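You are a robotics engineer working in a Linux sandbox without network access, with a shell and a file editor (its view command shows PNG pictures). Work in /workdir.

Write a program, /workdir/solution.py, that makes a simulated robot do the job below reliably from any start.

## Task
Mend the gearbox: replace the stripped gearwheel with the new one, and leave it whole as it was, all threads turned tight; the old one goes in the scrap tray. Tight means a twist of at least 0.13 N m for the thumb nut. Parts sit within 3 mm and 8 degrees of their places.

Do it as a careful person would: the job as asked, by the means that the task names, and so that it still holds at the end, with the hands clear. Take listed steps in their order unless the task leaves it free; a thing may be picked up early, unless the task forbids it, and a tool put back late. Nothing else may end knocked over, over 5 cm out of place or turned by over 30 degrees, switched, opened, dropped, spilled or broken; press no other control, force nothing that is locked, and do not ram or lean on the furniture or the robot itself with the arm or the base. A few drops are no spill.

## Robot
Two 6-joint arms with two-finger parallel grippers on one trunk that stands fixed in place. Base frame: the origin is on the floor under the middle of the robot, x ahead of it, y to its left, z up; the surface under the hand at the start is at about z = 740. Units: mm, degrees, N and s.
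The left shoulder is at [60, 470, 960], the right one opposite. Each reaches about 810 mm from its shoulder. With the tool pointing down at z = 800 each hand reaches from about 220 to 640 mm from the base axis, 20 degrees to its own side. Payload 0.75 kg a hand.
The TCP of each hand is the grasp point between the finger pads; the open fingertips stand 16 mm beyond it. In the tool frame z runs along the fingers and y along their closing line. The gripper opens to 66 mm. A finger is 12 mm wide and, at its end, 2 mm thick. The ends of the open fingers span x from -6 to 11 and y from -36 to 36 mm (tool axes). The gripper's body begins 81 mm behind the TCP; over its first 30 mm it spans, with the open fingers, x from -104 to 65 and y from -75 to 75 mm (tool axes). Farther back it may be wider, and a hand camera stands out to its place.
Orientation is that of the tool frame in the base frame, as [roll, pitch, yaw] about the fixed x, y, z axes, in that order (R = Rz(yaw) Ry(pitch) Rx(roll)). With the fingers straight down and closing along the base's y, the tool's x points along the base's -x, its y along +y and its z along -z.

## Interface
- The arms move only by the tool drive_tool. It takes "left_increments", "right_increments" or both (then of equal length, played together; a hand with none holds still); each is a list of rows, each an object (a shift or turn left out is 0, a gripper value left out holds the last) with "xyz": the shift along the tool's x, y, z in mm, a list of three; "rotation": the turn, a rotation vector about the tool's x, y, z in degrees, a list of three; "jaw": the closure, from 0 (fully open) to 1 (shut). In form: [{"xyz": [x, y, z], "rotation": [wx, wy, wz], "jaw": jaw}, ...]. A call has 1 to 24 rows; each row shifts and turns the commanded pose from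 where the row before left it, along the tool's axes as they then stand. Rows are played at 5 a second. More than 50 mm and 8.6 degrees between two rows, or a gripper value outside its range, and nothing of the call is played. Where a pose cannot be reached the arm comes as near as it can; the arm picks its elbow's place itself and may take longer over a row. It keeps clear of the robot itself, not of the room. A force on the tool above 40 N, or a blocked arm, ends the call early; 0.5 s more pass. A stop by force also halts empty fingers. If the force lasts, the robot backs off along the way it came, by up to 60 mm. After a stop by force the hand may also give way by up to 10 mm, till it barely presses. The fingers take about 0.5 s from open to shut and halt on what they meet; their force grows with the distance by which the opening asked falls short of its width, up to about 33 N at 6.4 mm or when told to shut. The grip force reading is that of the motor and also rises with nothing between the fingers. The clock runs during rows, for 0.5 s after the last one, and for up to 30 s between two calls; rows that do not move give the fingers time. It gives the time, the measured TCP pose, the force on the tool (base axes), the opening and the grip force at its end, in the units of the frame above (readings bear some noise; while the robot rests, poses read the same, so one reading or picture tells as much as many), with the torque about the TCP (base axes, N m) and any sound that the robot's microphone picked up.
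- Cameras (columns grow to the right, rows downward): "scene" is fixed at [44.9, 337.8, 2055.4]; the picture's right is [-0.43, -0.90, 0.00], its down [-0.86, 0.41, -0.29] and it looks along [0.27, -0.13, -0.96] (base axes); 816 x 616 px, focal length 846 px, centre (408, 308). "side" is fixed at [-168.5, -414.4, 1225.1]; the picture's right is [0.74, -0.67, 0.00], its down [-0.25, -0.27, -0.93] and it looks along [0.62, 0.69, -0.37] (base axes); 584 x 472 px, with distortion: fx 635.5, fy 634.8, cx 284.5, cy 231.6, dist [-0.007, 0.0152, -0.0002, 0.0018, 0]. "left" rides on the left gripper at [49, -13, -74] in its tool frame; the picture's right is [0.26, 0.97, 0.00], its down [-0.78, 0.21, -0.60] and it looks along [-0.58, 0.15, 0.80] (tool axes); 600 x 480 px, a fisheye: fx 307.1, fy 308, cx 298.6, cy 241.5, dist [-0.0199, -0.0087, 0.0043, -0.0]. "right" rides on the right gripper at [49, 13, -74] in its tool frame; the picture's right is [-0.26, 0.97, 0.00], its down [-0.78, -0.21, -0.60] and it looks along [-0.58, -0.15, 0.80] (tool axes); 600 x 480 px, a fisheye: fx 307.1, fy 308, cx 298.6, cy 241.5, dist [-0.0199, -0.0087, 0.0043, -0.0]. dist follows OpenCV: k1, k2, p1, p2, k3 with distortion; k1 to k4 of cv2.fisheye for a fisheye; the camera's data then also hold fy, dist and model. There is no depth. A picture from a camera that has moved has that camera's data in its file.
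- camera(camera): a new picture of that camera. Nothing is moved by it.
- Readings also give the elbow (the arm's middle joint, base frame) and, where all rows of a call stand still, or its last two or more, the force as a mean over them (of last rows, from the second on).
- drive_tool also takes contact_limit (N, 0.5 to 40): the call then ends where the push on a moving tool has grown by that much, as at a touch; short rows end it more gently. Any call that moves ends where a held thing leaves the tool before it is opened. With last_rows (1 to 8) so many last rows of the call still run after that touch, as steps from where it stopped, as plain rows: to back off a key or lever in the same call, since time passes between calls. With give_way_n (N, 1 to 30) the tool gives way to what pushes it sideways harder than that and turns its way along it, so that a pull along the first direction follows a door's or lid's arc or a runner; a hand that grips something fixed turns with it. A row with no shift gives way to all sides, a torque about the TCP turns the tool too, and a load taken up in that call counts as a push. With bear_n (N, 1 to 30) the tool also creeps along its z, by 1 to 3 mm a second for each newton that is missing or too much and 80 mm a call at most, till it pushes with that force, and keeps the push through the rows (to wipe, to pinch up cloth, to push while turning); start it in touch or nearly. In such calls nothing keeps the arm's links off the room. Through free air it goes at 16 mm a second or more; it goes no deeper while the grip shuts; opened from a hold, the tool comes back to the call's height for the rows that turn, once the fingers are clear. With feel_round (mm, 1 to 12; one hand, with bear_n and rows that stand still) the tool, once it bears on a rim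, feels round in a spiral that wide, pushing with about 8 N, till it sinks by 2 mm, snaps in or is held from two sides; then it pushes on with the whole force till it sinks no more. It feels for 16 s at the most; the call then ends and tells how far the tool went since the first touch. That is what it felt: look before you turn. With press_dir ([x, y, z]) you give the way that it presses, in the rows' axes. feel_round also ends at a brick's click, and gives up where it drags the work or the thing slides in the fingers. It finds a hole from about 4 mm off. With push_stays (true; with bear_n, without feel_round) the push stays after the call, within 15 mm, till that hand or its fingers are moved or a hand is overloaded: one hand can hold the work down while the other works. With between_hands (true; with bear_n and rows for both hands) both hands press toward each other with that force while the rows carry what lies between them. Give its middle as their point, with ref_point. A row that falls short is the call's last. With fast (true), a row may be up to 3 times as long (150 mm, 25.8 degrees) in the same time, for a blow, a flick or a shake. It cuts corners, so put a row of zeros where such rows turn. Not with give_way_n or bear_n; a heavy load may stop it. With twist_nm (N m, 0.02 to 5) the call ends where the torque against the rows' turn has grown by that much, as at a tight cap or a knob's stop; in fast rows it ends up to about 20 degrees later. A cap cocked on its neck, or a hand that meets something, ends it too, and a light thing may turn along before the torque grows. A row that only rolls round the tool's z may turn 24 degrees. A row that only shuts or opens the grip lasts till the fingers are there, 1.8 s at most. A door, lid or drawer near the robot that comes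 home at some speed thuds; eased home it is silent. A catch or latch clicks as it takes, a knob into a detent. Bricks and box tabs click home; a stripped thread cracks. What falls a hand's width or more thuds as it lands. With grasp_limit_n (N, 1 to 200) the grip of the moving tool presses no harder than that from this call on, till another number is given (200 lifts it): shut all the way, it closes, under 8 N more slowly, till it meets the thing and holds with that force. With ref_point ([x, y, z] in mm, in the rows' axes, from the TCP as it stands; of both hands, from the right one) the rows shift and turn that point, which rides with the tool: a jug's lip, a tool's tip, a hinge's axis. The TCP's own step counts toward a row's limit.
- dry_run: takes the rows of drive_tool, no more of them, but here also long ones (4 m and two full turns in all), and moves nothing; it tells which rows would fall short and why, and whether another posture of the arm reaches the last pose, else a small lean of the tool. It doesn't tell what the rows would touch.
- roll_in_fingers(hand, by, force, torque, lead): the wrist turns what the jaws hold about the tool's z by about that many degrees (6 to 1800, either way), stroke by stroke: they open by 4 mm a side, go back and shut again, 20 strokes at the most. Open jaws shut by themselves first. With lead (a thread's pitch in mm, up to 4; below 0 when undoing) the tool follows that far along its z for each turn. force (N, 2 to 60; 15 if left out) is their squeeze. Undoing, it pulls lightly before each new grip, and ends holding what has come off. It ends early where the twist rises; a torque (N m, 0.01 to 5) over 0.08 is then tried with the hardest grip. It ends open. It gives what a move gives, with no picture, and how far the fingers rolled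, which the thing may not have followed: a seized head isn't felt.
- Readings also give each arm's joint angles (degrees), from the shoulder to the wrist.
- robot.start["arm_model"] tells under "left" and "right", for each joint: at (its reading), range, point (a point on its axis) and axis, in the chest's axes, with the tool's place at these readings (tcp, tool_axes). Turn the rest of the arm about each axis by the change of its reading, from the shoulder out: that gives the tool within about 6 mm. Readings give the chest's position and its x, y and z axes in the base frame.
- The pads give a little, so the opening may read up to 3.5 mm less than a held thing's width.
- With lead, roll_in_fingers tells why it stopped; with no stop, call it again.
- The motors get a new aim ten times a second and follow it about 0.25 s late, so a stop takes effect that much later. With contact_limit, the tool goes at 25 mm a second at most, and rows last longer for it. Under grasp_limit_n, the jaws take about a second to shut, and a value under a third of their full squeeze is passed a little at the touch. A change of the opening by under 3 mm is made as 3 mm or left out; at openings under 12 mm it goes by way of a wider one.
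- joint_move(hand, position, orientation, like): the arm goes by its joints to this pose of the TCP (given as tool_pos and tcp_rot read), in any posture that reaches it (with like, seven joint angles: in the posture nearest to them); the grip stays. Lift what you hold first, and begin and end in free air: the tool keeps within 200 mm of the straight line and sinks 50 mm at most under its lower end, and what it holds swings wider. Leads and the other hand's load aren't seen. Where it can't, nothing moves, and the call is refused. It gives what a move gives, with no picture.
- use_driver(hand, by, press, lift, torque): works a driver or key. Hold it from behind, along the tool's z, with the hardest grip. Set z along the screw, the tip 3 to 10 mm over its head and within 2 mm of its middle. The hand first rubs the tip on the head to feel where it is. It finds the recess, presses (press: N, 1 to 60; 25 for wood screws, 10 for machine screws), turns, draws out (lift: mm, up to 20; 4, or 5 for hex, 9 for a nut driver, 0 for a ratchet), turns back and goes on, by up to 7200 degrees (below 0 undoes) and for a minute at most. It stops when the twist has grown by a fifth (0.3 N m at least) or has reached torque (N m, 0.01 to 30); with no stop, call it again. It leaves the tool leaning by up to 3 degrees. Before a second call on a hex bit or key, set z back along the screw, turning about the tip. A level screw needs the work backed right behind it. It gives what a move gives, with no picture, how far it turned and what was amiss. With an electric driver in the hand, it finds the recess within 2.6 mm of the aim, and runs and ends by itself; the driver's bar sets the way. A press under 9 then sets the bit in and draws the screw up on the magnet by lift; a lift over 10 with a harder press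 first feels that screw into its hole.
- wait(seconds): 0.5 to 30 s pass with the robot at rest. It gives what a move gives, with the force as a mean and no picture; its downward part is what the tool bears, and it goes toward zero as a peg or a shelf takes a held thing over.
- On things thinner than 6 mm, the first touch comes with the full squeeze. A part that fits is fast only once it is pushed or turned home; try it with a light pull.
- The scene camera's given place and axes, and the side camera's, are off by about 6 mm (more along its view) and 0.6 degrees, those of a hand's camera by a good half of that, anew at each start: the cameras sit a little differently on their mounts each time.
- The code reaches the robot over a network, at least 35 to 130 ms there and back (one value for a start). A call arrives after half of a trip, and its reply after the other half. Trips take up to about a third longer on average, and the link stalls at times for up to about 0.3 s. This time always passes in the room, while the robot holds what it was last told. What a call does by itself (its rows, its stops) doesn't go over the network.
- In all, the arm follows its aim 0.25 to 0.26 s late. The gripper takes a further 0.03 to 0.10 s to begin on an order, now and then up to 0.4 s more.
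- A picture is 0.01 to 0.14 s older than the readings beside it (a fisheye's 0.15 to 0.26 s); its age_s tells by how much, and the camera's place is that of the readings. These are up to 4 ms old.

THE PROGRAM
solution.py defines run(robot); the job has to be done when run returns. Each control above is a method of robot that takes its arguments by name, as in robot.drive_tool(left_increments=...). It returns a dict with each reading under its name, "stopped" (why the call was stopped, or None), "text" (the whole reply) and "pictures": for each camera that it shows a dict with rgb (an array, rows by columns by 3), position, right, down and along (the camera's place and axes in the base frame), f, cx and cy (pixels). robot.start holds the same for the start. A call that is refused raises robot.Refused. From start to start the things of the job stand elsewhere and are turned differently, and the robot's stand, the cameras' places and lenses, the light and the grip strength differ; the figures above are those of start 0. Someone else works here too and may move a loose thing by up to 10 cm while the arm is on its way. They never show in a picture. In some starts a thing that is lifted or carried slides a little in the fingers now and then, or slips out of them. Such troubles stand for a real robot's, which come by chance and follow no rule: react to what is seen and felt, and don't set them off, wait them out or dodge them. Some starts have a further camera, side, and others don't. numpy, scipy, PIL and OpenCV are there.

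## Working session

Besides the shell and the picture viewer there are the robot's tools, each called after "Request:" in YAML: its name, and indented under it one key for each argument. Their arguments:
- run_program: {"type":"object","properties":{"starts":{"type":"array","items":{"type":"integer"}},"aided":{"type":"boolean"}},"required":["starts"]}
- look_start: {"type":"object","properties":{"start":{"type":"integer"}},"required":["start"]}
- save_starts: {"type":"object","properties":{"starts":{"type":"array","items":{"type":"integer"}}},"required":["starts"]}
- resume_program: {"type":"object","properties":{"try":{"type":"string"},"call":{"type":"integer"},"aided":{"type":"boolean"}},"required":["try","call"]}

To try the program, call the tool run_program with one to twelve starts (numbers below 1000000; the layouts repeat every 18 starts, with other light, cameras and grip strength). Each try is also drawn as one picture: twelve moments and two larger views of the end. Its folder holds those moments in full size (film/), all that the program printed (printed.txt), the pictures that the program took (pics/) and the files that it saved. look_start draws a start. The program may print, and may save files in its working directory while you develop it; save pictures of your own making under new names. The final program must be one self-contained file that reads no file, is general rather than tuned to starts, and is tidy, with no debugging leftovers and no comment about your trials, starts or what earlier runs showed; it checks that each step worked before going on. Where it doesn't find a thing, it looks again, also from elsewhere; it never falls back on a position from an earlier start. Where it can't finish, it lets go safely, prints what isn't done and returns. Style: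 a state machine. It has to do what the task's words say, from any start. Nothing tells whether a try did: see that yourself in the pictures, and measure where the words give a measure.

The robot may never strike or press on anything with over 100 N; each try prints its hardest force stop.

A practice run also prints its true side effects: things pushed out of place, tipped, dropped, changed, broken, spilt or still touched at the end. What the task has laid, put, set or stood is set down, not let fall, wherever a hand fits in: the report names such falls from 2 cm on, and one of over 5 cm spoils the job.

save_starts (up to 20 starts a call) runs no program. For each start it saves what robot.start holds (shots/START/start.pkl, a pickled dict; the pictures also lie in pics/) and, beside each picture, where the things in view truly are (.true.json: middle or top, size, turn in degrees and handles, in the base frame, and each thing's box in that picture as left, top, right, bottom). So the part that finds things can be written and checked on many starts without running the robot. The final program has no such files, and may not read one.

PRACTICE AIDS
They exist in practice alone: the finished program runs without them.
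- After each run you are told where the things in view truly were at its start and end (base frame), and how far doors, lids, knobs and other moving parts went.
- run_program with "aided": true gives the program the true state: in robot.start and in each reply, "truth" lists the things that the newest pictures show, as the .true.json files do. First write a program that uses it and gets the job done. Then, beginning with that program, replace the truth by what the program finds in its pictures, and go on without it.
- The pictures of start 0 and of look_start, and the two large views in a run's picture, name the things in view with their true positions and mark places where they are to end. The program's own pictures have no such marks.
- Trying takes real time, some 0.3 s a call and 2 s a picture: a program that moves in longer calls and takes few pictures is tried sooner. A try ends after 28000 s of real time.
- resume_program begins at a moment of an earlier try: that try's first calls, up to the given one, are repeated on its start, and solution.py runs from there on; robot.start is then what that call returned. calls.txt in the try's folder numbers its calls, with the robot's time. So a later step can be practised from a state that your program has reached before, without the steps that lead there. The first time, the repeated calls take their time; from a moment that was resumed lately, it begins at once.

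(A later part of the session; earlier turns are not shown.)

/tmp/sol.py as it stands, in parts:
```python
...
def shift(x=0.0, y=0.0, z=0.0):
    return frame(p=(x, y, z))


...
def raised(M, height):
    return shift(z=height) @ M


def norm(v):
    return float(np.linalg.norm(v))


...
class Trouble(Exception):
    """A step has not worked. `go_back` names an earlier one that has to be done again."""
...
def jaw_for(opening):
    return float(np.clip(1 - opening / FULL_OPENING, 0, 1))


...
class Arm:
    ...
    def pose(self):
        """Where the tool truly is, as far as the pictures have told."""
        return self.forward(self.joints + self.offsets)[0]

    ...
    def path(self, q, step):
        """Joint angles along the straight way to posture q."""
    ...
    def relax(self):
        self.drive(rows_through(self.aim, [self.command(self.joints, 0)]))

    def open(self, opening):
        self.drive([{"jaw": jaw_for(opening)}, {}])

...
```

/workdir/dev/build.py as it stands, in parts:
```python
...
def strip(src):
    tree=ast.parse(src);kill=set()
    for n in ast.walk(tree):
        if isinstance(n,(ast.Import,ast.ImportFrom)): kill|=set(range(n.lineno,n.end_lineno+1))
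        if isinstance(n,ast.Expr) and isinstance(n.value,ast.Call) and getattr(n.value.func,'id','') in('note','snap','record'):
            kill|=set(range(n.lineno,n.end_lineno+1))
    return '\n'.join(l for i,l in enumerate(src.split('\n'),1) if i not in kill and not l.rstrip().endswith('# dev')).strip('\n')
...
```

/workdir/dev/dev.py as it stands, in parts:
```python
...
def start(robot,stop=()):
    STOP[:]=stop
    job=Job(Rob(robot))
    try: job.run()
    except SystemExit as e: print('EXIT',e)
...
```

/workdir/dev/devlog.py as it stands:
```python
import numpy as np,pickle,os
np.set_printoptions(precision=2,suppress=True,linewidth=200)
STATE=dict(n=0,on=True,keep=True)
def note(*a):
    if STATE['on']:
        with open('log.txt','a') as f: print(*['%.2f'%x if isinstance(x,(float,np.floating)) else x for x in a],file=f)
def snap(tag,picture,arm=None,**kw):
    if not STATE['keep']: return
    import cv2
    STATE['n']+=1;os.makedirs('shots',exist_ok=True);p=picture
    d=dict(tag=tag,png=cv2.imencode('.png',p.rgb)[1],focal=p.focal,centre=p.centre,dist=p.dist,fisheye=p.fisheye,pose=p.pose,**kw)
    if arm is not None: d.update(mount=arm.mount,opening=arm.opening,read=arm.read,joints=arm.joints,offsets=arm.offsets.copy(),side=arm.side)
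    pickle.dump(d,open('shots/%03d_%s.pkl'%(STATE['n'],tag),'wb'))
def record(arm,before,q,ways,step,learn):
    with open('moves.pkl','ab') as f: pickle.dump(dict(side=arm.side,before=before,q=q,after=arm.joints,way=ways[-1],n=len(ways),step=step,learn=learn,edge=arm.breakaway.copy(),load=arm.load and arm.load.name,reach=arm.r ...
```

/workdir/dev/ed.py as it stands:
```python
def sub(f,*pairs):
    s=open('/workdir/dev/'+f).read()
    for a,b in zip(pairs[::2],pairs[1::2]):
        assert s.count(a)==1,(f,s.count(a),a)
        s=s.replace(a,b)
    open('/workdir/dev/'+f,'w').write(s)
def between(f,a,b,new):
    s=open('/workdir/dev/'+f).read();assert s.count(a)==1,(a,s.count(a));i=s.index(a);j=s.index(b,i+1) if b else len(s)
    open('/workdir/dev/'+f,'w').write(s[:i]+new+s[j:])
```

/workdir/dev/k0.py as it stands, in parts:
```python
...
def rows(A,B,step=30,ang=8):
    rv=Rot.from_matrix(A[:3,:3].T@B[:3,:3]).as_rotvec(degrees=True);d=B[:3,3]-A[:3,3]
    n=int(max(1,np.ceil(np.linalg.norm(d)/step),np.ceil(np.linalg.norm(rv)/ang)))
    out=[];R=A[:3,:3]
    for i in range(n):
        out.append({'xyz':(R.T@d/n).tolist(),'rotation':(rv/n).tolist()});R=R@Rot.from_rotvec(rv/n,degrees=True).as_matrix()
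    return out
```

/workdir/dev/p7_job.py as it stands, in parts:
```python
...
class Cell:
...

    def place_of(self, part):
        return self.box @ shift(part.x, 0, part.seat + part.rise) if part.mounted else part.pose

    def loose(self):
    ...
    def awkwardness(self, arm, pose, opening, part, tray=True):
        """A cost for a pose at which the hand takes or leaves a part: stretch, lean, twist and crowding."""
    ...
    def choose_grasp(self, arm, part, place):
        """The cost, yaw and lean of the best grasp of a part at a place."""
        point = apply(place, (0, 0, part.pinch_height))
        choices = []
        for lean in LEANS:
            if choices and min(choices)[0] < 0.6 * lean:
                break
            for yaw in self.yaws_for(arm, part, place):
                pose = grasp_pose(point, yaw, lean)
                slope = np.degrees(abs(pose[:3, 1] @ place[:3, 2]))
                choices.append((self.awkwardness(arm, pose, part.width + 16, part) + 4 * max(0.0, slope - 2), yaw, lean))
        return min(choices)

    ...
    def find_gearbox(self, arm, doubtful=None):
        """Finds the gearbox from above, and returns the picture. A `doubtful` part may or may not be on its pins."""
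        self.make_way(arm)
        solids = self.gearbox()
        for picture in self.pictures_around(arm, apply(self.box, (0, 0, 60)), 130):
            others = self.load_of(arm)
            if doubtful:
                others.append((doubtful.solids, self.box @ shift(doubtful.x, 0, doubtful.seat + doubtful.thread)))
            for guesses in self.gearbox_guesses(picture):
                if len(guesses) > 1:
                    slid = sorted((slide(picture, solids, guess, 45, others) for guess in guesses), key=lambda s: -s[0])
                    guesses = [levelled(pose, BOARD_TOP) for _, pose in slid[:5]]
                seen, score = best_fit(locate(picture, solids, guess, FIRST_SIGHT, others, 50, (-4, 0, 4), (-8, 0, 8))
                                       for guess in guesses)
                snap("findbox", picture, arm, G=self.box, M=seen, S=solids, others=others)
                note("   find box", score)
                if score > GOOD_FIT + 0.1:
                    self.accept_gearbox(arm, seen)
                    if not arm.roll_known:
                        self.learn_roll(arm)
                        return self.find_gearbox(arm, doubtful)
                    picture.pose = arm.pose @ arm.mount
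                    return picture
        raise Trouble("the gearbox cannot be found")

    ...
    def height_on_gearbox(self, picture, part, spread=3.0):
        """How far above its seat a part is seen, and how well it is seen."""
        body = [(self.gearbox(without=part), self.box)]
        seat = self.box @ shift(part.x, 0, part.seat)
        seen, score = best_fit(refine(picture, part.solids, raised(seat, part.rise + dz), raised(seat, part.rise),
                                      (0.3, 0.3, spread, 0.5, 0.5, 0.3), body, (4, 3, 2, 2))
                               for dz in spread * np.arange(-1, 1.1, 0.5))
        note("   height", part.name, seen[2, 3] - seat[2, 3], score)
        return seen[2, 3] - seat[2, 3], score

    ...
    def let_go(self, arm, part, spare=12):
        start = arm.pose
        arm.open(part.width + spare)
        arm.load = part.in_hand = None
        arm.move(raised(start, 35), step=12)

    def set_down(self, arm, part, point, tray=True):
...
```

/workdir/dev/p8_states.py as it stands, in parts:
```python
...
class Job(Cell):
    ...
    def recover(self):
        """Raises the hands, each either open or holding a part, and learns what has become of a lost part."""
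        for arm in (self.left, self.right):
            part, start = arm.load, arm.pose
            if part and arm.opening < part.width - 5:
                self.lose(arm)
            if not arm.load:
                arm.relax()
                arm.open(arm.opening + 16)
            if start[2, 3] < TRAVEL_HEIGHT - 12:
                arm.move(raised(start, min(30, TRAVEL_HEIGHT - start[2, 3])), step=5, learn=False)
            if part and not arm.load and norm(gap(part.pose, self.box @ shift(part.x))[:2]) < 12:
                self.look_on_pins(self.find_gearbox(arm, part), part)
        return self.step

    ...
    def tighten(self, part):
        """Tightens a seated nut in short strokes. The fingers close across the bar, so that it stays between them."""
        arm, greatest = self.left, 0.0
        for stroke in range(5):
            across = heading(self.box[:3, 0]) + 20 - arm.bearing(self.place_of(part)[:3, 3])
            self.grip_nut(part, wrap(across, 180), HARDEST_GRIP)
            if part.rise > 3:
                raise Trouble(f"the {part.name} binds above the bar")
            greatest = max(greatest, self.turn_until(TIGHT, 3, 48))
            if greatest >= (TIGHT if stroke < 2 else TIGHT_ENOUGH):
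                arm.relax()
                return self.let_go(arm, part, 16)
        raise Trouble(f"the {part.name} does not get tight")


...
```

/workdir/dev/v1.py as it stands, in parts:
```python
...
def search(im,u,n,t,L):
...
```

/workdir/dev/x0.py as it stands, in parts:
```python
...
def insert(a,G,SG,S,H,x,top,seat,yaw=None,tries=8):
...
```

View /tmp/a.png

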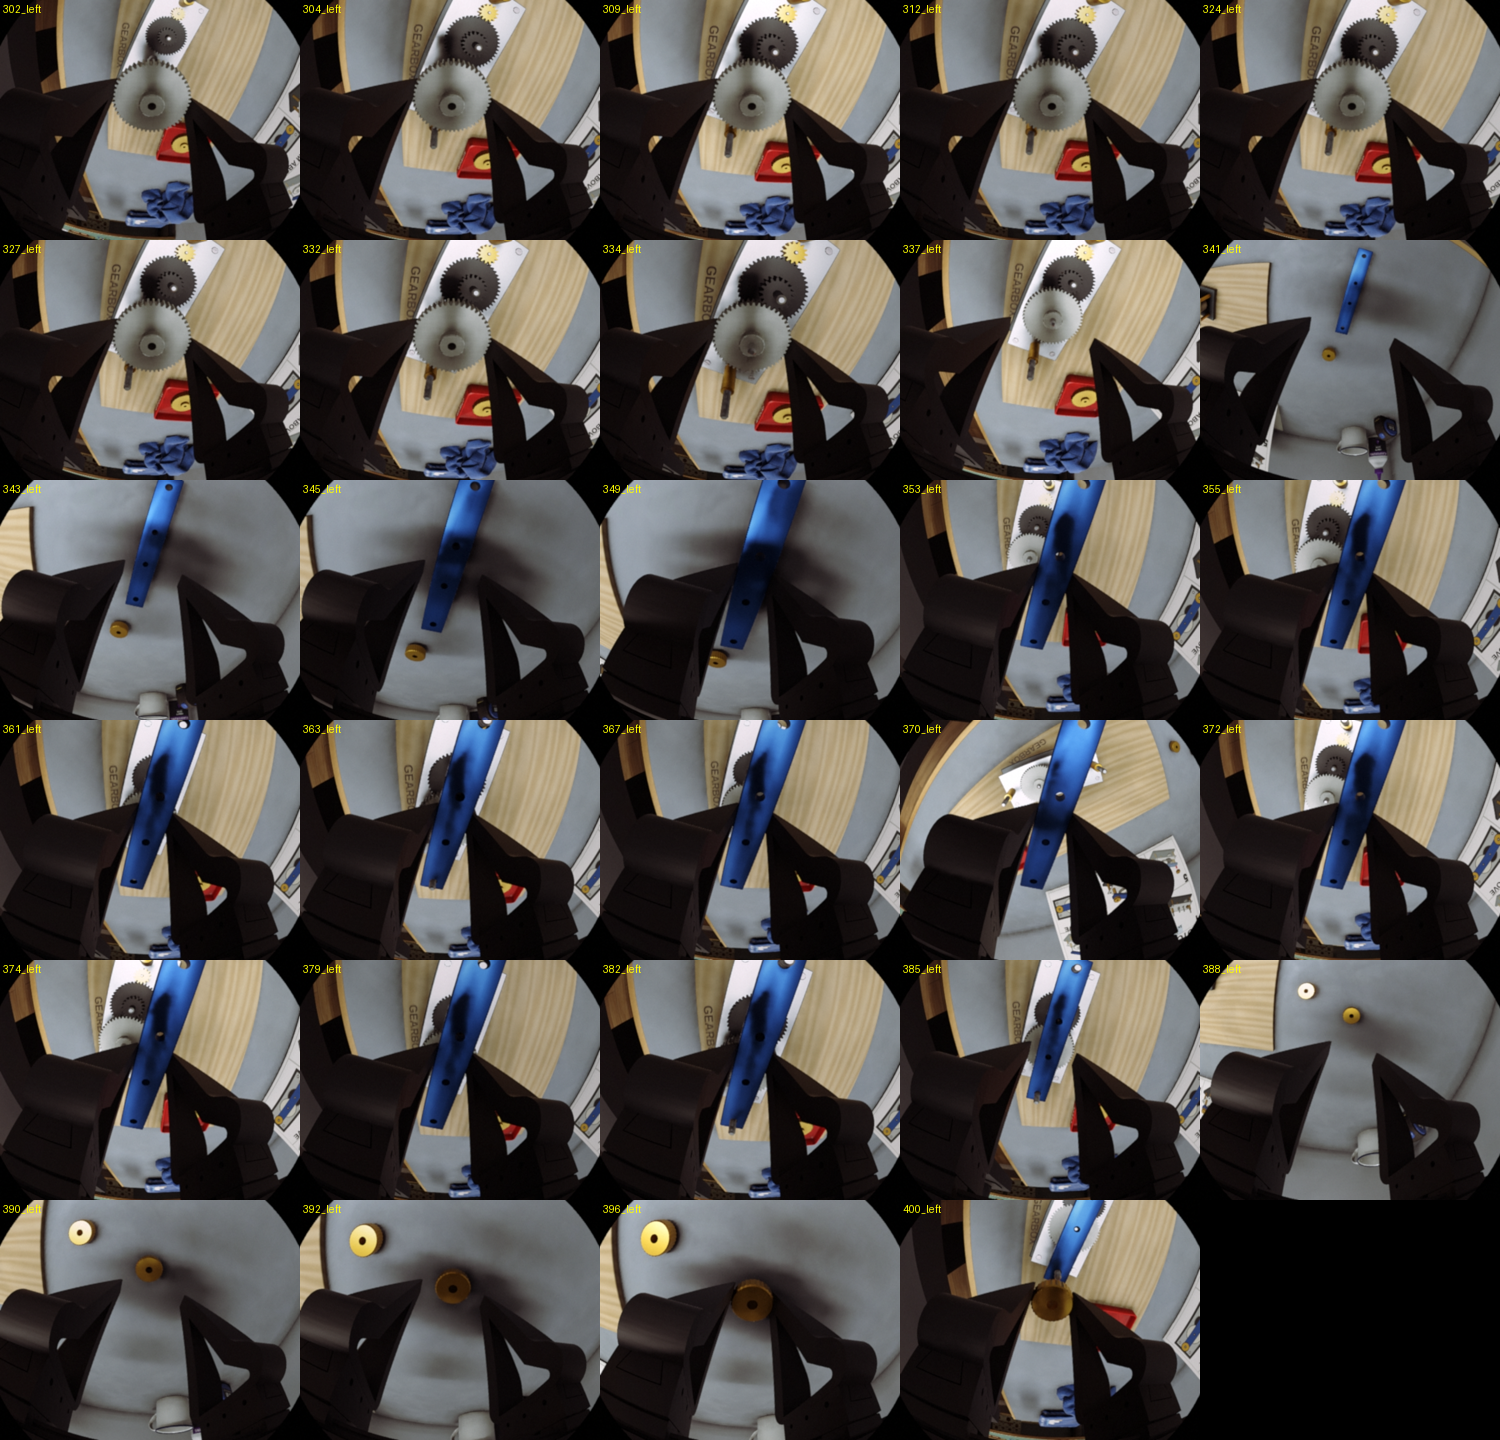

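```bash
cd /workdir/runs; for d in 02[6-9]_* 03*_*; do if [ -s $d/printed.txt ]; then grep -H "While\|!!\|Not done" $d/printed.txt | cut -c1-220; fi; done; echo; grep -H "LOST" 0*/log.txt; echo; grep -H "   spot" 03[124]*/log.txt | python -c "
import sys,re
for l in sys.stdin:
    v=[float(x) for x in re.search(r'\[(.*)\]',l)[1].split()]
    if (v[0]**2+v[1]**2)**.5>25: print(l.strip())
"
```

```text
026_start0/printed.txt:!! 359 stopped in row 3 (left hand): the held thing left the tool; the commanded pose is now the measured one []
028_start0/printed.txt:While screwing the thumb nuts tight: the gearbox is not where it was.
028_start1/printed.txt:While taking the thumb nuts off: the gearbox is not where it was.
028_start1/printed.txt:!! 217 stopped in row 5 (left hand): the held thing left the tool; the commanded pose is now the measured one ['heard: thud']
028_start1/printed.txt:While taking the bearing bar off: the left arm was stopped: stopped in row 5 (left hand): the held thing left the tool; the commanded pose is now the measured one.
028_start1/printed.txt:While fitting the bearing bar: the bearing bar sits askew in the fingers.
028_start1/printed.txt:While fitting the bearing bar: the bearing bar does not find its place.
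028_start1/printed.txt:While fitting the bearing bar: the bearing bar does not find its place.
028_start1/printed.txt:While fitting the bearing bar: the bearing bar does not find its place.
028_start1/printed.txt:While fitting the bearing bar: the bearing bar sits askew in the fingers.
028_start1/printed.txt:!! 718 stopped in row 7 (left hand): the held thing left the tool; the commanded pose is now the measured one []
028_start1/printed.txt:While fitting the bearing bar: the left arm was stopped: stopped in row 7 (left hand): the held thing left the tool; the commanded pose is now the measured one.
028_start1/printed.txt:While fitting the bearing bar: the bearing bar is not where it was.
028_start1/printed.txt:While fitting the bearing bar: the bearing bar does not find its place.
028_start1/printed.txt:Not done: fitting the bearing bar; screwing the thumb nuts tight; checking the mended gearbox; putting the gearbox back.
028_start10/printed.txt:While checking the mended gearbox: the right thumb nut is not down on the bar.
028_start10/printed.txt:While checking the mended gearbox: the right thumb nut is not down on the bar.
028_start10/printed.txt:While checking the mended gearbox: the right thumb nut is not down on the bar.
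028_start10/printed.txt:While checking the mended gearbox: the right thumb nut is not down on the bar.
028_start14/printed.txt:!! 164 stopped in row 7 (left hand): the held thing left the tool; the commanded pose is now the measured one ['heard: thud']
028_start14/printed.txt:While taking the bearing bar off: the left arm was stopped: stopped in row 7 (left hand): the held thing left the tool; the commanded pose is now the measured one.
028_start14/printed.txt:!! 485 stopped in row 2 (left hand): the held thing left the tool; the commanded pose is now the measured one []
028_start14/printed.txt:While screwing the thumb nuts tight: the left arm was stopped: stopped in row 2 (left hand): the held thing left the tool; the commanded pose is now the measured one.
028_start14/printed.txt:!! 521 stopped in row 2 (left hand): the held thing left the tool; the commanded pose is now the measured one []
028_start14/printed.txt:While screwing the thumb nuts tight: the left arm was stopped: stopped in row 2 (left hand): the held thing left the tool; the commanded pose is now the measured one.
028_start3/printed.txt:While screwing the thumb nuts tight: the left thumb nut gives way before it is tight.
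028_start6/printed.txt:While fitting the bearing bar: the bearing bar is not where it was.
028_start6/printed.txt:!! 433 stopped in row 6 (left hand): the held thing left the tool; the commanded pose is now the measured one []
028_start6/printed.txt:While screwing the thumb nuts tight: the left arm was stopped: stopped in row 6 (left hand): the held thing left the tool; the commanded pose is now the measured one.
028_start6/printed.txt:While screwing the thumb nuts tight: the right thumb nut gives way before it is tight.
028_start6/printed.txt:While screwing the thumb nuts tight: the right thumb nut gives way before it is tight.
028_start6/printed.txt:While screwing the thumb nuts tight: the right thumb nut gives way before it is tight.
028_start6/printed.txt:!! 537 stopped in row 2 (left hand): the held thing left the tool; the commanded pose is now the measured one []
028_start6/printed.txt:While screwing the thumb nuts tight: the left arm was stopped: stopped in row 2 (left hand): the held thing left the tool; the commanded pose is now the measured one.
028_start6/printed.txt:!! 564 stopped in row 2 (left hand): the held thing left the tool; the commanded pose is now the measured one []
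028_start6/printed.txt:While screwing the thumb nuts tight: the left arm was stopped: stopped in row 2 (left hand): the held thing left the tool; the commanded pose is now the measured one.
028_start6/printed.txt:!! 592 stopped in row 2 (left hand): the held thing left the tool; the commanded pose is now the measured one []
028_start6/printed.txt:While screwing the thumb nuts tight: the left arm was stopped: stopped in row 2 (left hand): the held thing left the tool; the commanded pose is now the measured one.
028_start6/printed.txt:While screwing the thumb nuts tight: the right thumb nut gives way before it is tight.
028_start6/printed.txt:Not done: screwing the thumb nuts tight; checking the mended gearbox; putting the gearbox back.
031_start1/printed.txt:!! 206 stopped in row 13 (left hand): the held thing left the tool; the commanded pose is now the measured one []
031_start1/printed.txt:While taking the bearing bar off: the left arm was stopped: stopped in row 13 (left hand): the held thing left the tool; the commanded pose is now the measured one.
031_start1/printed.txt:While fitting the new gearwheel: the new gearwheel is not where it was.
031_start1/printed.txt:While fitting the new gearwheel: the new gearwheel is not where it was.
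031_start25/printed.txt:While screwing the thumb nuts tight: the left thumb nut does not sit in its place.
031_start25/printed.txt:While screwing the thumb nuts tight: the left thumb nut does not sit in its place.
031_start25/printed.txt:While screwing the thumb nuts tight: the left thumb nut does not sit in its place.
031_start25/printed.txt:While screwing the thumb nuts tight: the left thumb nut does not sit in its place.
031_start25/printed.txt:While screwing the thumb nuts tight: the left thumb nut does not sit in its place.
031_start27/printed.txt:While fitting the bearing bar: the bearing bar is not where it was.
031_start6/printed.txt:While fitting the bearing bar: the bearing bar is not where it was.
032_start35/printed.txt:While checking the mended gearbox: the right thumb nut is not down on the bar.
032_start35/printed.txt:While checking the mended gearbox: the right thumb nut is not down on the bar.
032_start35/printed.txt:While checking the mended gearbox: the right thumb nut is not down on the bar.
032_start35/printed.txt:While checking the mended gearbox: the right thumb nut is not down on the bar.
032_start35/printed.txt:While checking the mended gearbox: the right thumb nut is not down on the bar.
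032_start35/printed.txt:While checking the mended gearbox: the right thumb nut is not down on the bar.
032_start35/printed.txt:While checking the mended gearbox: the right thumb nut is not down on the bar.
032_start35/printed.txt:While checking the mended gearbox: the right thumb nut is not down on the bar.
032_start35/printed.txt:Not done: screwing the thumb nuts tight; checking the mended gearbox; putting the gearbox back.
032_start37/printed.txt:While screwing the thumb nuts tight: the left thumb nut is not where it was.
032_start38/printed.txt:While fitting the bearing bar: the bearing bar is not where it was.
032_start39/printed.txt:While fitting the bearing bar: the bearing bar is not where it was.
032_start41/printed.txt:While fitting the new gearwheel: the new gearwheel does not find its place.
032_start42/printed.txt:While fitting the new gearwheel: the new gearwheel is not where it was.
033_start47/printed.txt:While fitting the bearing bar: the bearing bar sticks above its seat.
033_start52/printed.txt:While taking the bearing bar off: the left arm was stopped: stopped in row 1 (left hand): the force on the tool passed its limit at 40 N (the readings are from after the stop); the commanded pose 
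033_start54/printed.txt:While screwing the thumb nuts tight: the left thumb nut is not where it was.

028_start1/log.txt:   LOST bearing bar [360.2  364.   799.93]
028_start1/log.txt:   LOST bearing bar [360.3  363.39 750.1 ]
028_start14/log.txt:   LOST bearing bar [363.8  267.37 880.02]
031_start1/log.txt:   LOST bearing bar [339.18  77.62 861.51]

031_start1/log.txt:   spot new gearwheel 0.53 [-58.01 -30.58  -2.59   0.32   0.13 -84.92]
031_start1/log.txt:   spot new gearwheel 0.68 [-55.91 -31.2    0.08   0.03   0.58 -84.91]
031_start27/log.txt:   spot bearing bar 0.87 [98.03 -3.95  0.46 -0.25  0.19 -0.62]
031_start6/log.txt:   spot bearing bar 0.87 [-54.84  26.48  -0.46   0.52  -0.69  -0.14]
032_start31/log.txt:   spot right thumb nut 0.80 [86.66  0.21 -0.62  0.59 -0.62 88.93]
032_start31/log.txt:   spot right thumb nut 0.74 [83.8  -1.04 -1.57  0.27  0.25 88.93]
032_start32/log.txt:   spot right thumb nut 0.82 [  4.17 -75.66  -2.11  -0.06   0.04   0.  ]
032_start33/log.txt:   spot left thumb nut 0.88 [116.89  -9.19  -1.94  -0.01  -0.14  53.23]
032_start37/log.txt:   spot left thumb nut 0.91 [59.35  2.22 -1.89  0.12 -0.2   0.  ]
032_start38/log.txt:   spot bearing bar 0.84 [-33.68 -89.19  -1.46  -0.28  -0.47   1.57]
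032_start39/log.txt:   spot right thumb nut 0.91 [ 88.59 -15.77  -5.64  -0.24   0.07  42.11]
032_start39/log.txt:   spot bearing bar 0.94 [-56.    62.24   0.37   0.16  -0.61  -1.53]
032_start39/log.txt:   spot right thumb nut 0.88 [ 88.41 -15.6   -5.13  -0.04  -0.21  42.11]
032_start41/log.txt:   spot left thumb nut 0.92 [100.13   4.76  -1.62   0.11   0.09 -81.72]
032_start41/log.txt:   spot left thumb nut 0.89 [ 96.49   1.72  -3.98  -0.15  -0.11 -81.72]
032_start41/log.txt:   spot left thumb nut 0.87 [ 98.92   3.69   0.25   0.15  -0.47 -81.72]
032_start42/log.txt:   spot new gearwheel 0.81 [-14.48 -49.48  -0.27  -0.15  -0.13  -0.  ]
```

```bash
cd /workdir/runs; for d in 03[1-3]_*; do [ -f $d/pics/000_side.png ] || echo -n "$d no side; "; done; echo; grep -H "   held" 03[124]*/log.txt | python -c "
import sys,re
import numpy as np
prev=None
for l in sys.stdin:
    v=np.array([float(x) for x in re.search(r'chg \[([^\]]*)\]',l)[1].split()])
    if np.linalg.norm(v[:3])>3.2: print(l.strip())
" | head -60
```

```text
031_start1/log.txt:   held 0.85 chg [-0.54 -0.23  4.26  1.07 -2.12  0.11] at [ 0.05  0.33 25.24] 25.50
031_start6/log.txt:   held 0.62 chg [ 1.35  0.15  7.35 -0.83  1.98  0.06] at [ 1.83 -0.2  24.46] 48.20
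031_start6/log.txt:   held 0.69 chg [ 1.59 -0.25  5.38  0.28  3.24  0.04] at [ 1.77 -0.34 22.21] 48.20
032_start41/log.txt:   held 0.89 chg [-2.44 -0.64  3.37 -0.9   1.28 -0.03] at [-2.3   0.36 22.79] 25.40
034_start47/log.txt:   held 0.88 chg [-3.83  0.53  5.15 -0.72  0.97 -0.01] at [-2.29  0.55 24.52] 25.30
034_start52/log.txt:   held 0.83 chg [ 0.1  -0.04  4.34 -0.23  0.8   0.1 ] at [ 1.1  -0.1  22.41] 21.30
```

```bash
cd /workdir/dev; python - <<'E'
from ed import *
sub('p7_job.py','''        start = arm.pose
        arm.open(part.width + spare)
        arm.load = part.in_hand = None
        arm.move''','''        start = arm.pose
        arm.load = part.in_hand = None
        arm.relax()
        arm.open(part.width + spare)
        arm.move''',
'''                choices.append((self.awkwardness(arm, pose, part.width + 16, part) + 4 * max(0.0, slope - 2), yaw, lean))
''','''                cost = self.awkwardness(arm, pose, part.width + 16, part) + 4 * max(0.0, slope - 2)
                if not part.round and not part.mounted:
                    cost += self.awkwardness(arm, self.seat_of(part) @ inv(place) @ pose, part.width + 10, part)
                choices.append((cost, yaw, lean))
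''',
'''    def place_of(self, part):
        return self.box @ shift(part.x, 0, part.seat + part.rise) if part.mounted else part.pose
''','''    def seat_of(self, part):
        return self.box @ shift(part.x, 0, part.seat)

    def place_of(self, part):
        return raised(self.seat_of(part), part.rise) if part.mounted else part.pose
''',
'''        seat = self.box @ shift(part.x, 0, part.seat)
        seen, score''','''        seat = self.seat_of(part)
        seen, score''',
'''        seat = self.box @ shift(part.x, 0, part.seat)
        choices''','''        seat = self.seat_of(part)
        choices''',
'''self.box @ shift(doubtful.x, 0, doubtful.seat + doubtful.thread)''','''raised(self.seat_of(doubtful), doubtful.thread)''')
sub('p8_states.py','''                arm.relax()
                return self.let_go''','''                return self.let_go''')
E
cat >> dev.py <<'E'
# ---- deliberate drops, to practise recovery
def dropper(p,names=None,limit=2,seed=None):
    rng=np.random.default_rng(seed);orig=Arm.drive;st=dict(n=0)
    def drive(arm,rows,**o):
        part=arm.load
        if part and len(rows)>4 and st['n']<limit and (names is None or any(n in part.name for n in names)) and rng.random()<p*len(rows)/10:
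            st['n']+=1;k=int(rng.integers(1,len(rows)))
            orig(arm,rows[:k],**o)
            orig(arm,[{'jaw':jaw_for(part.width+8)},{}]);orig(arm,[{'jaw':1.0},{}])
            T=arm.robot.camera(camera='scene').get('truth',[])
            note('DROP',part.name,'from',(arm.pose@part.in_hand)[:3,3],[(t['name'],t['centre'],t['tilt']) for t in T if 'centre' in t and t['name'] in('thumb nut','gearbox bed','bearing bar','gearwheel','stripped gearwheel')])
            if arm.opening<part.width-5: raise Trouble('dropped on purpose')
            return orig(arm,rows[k:],**o)
        return orig(arm,rows,**o)
    Arm.drive=drive
E
cat > ../solution.py <<'E'
import sys;sys.path.insert(0,'/workdir/dev')
import dev
def run(robot):
    dev.dropper(0.05,limit=3)
    dev.start(robot)
E
```

```text
(no output)
```

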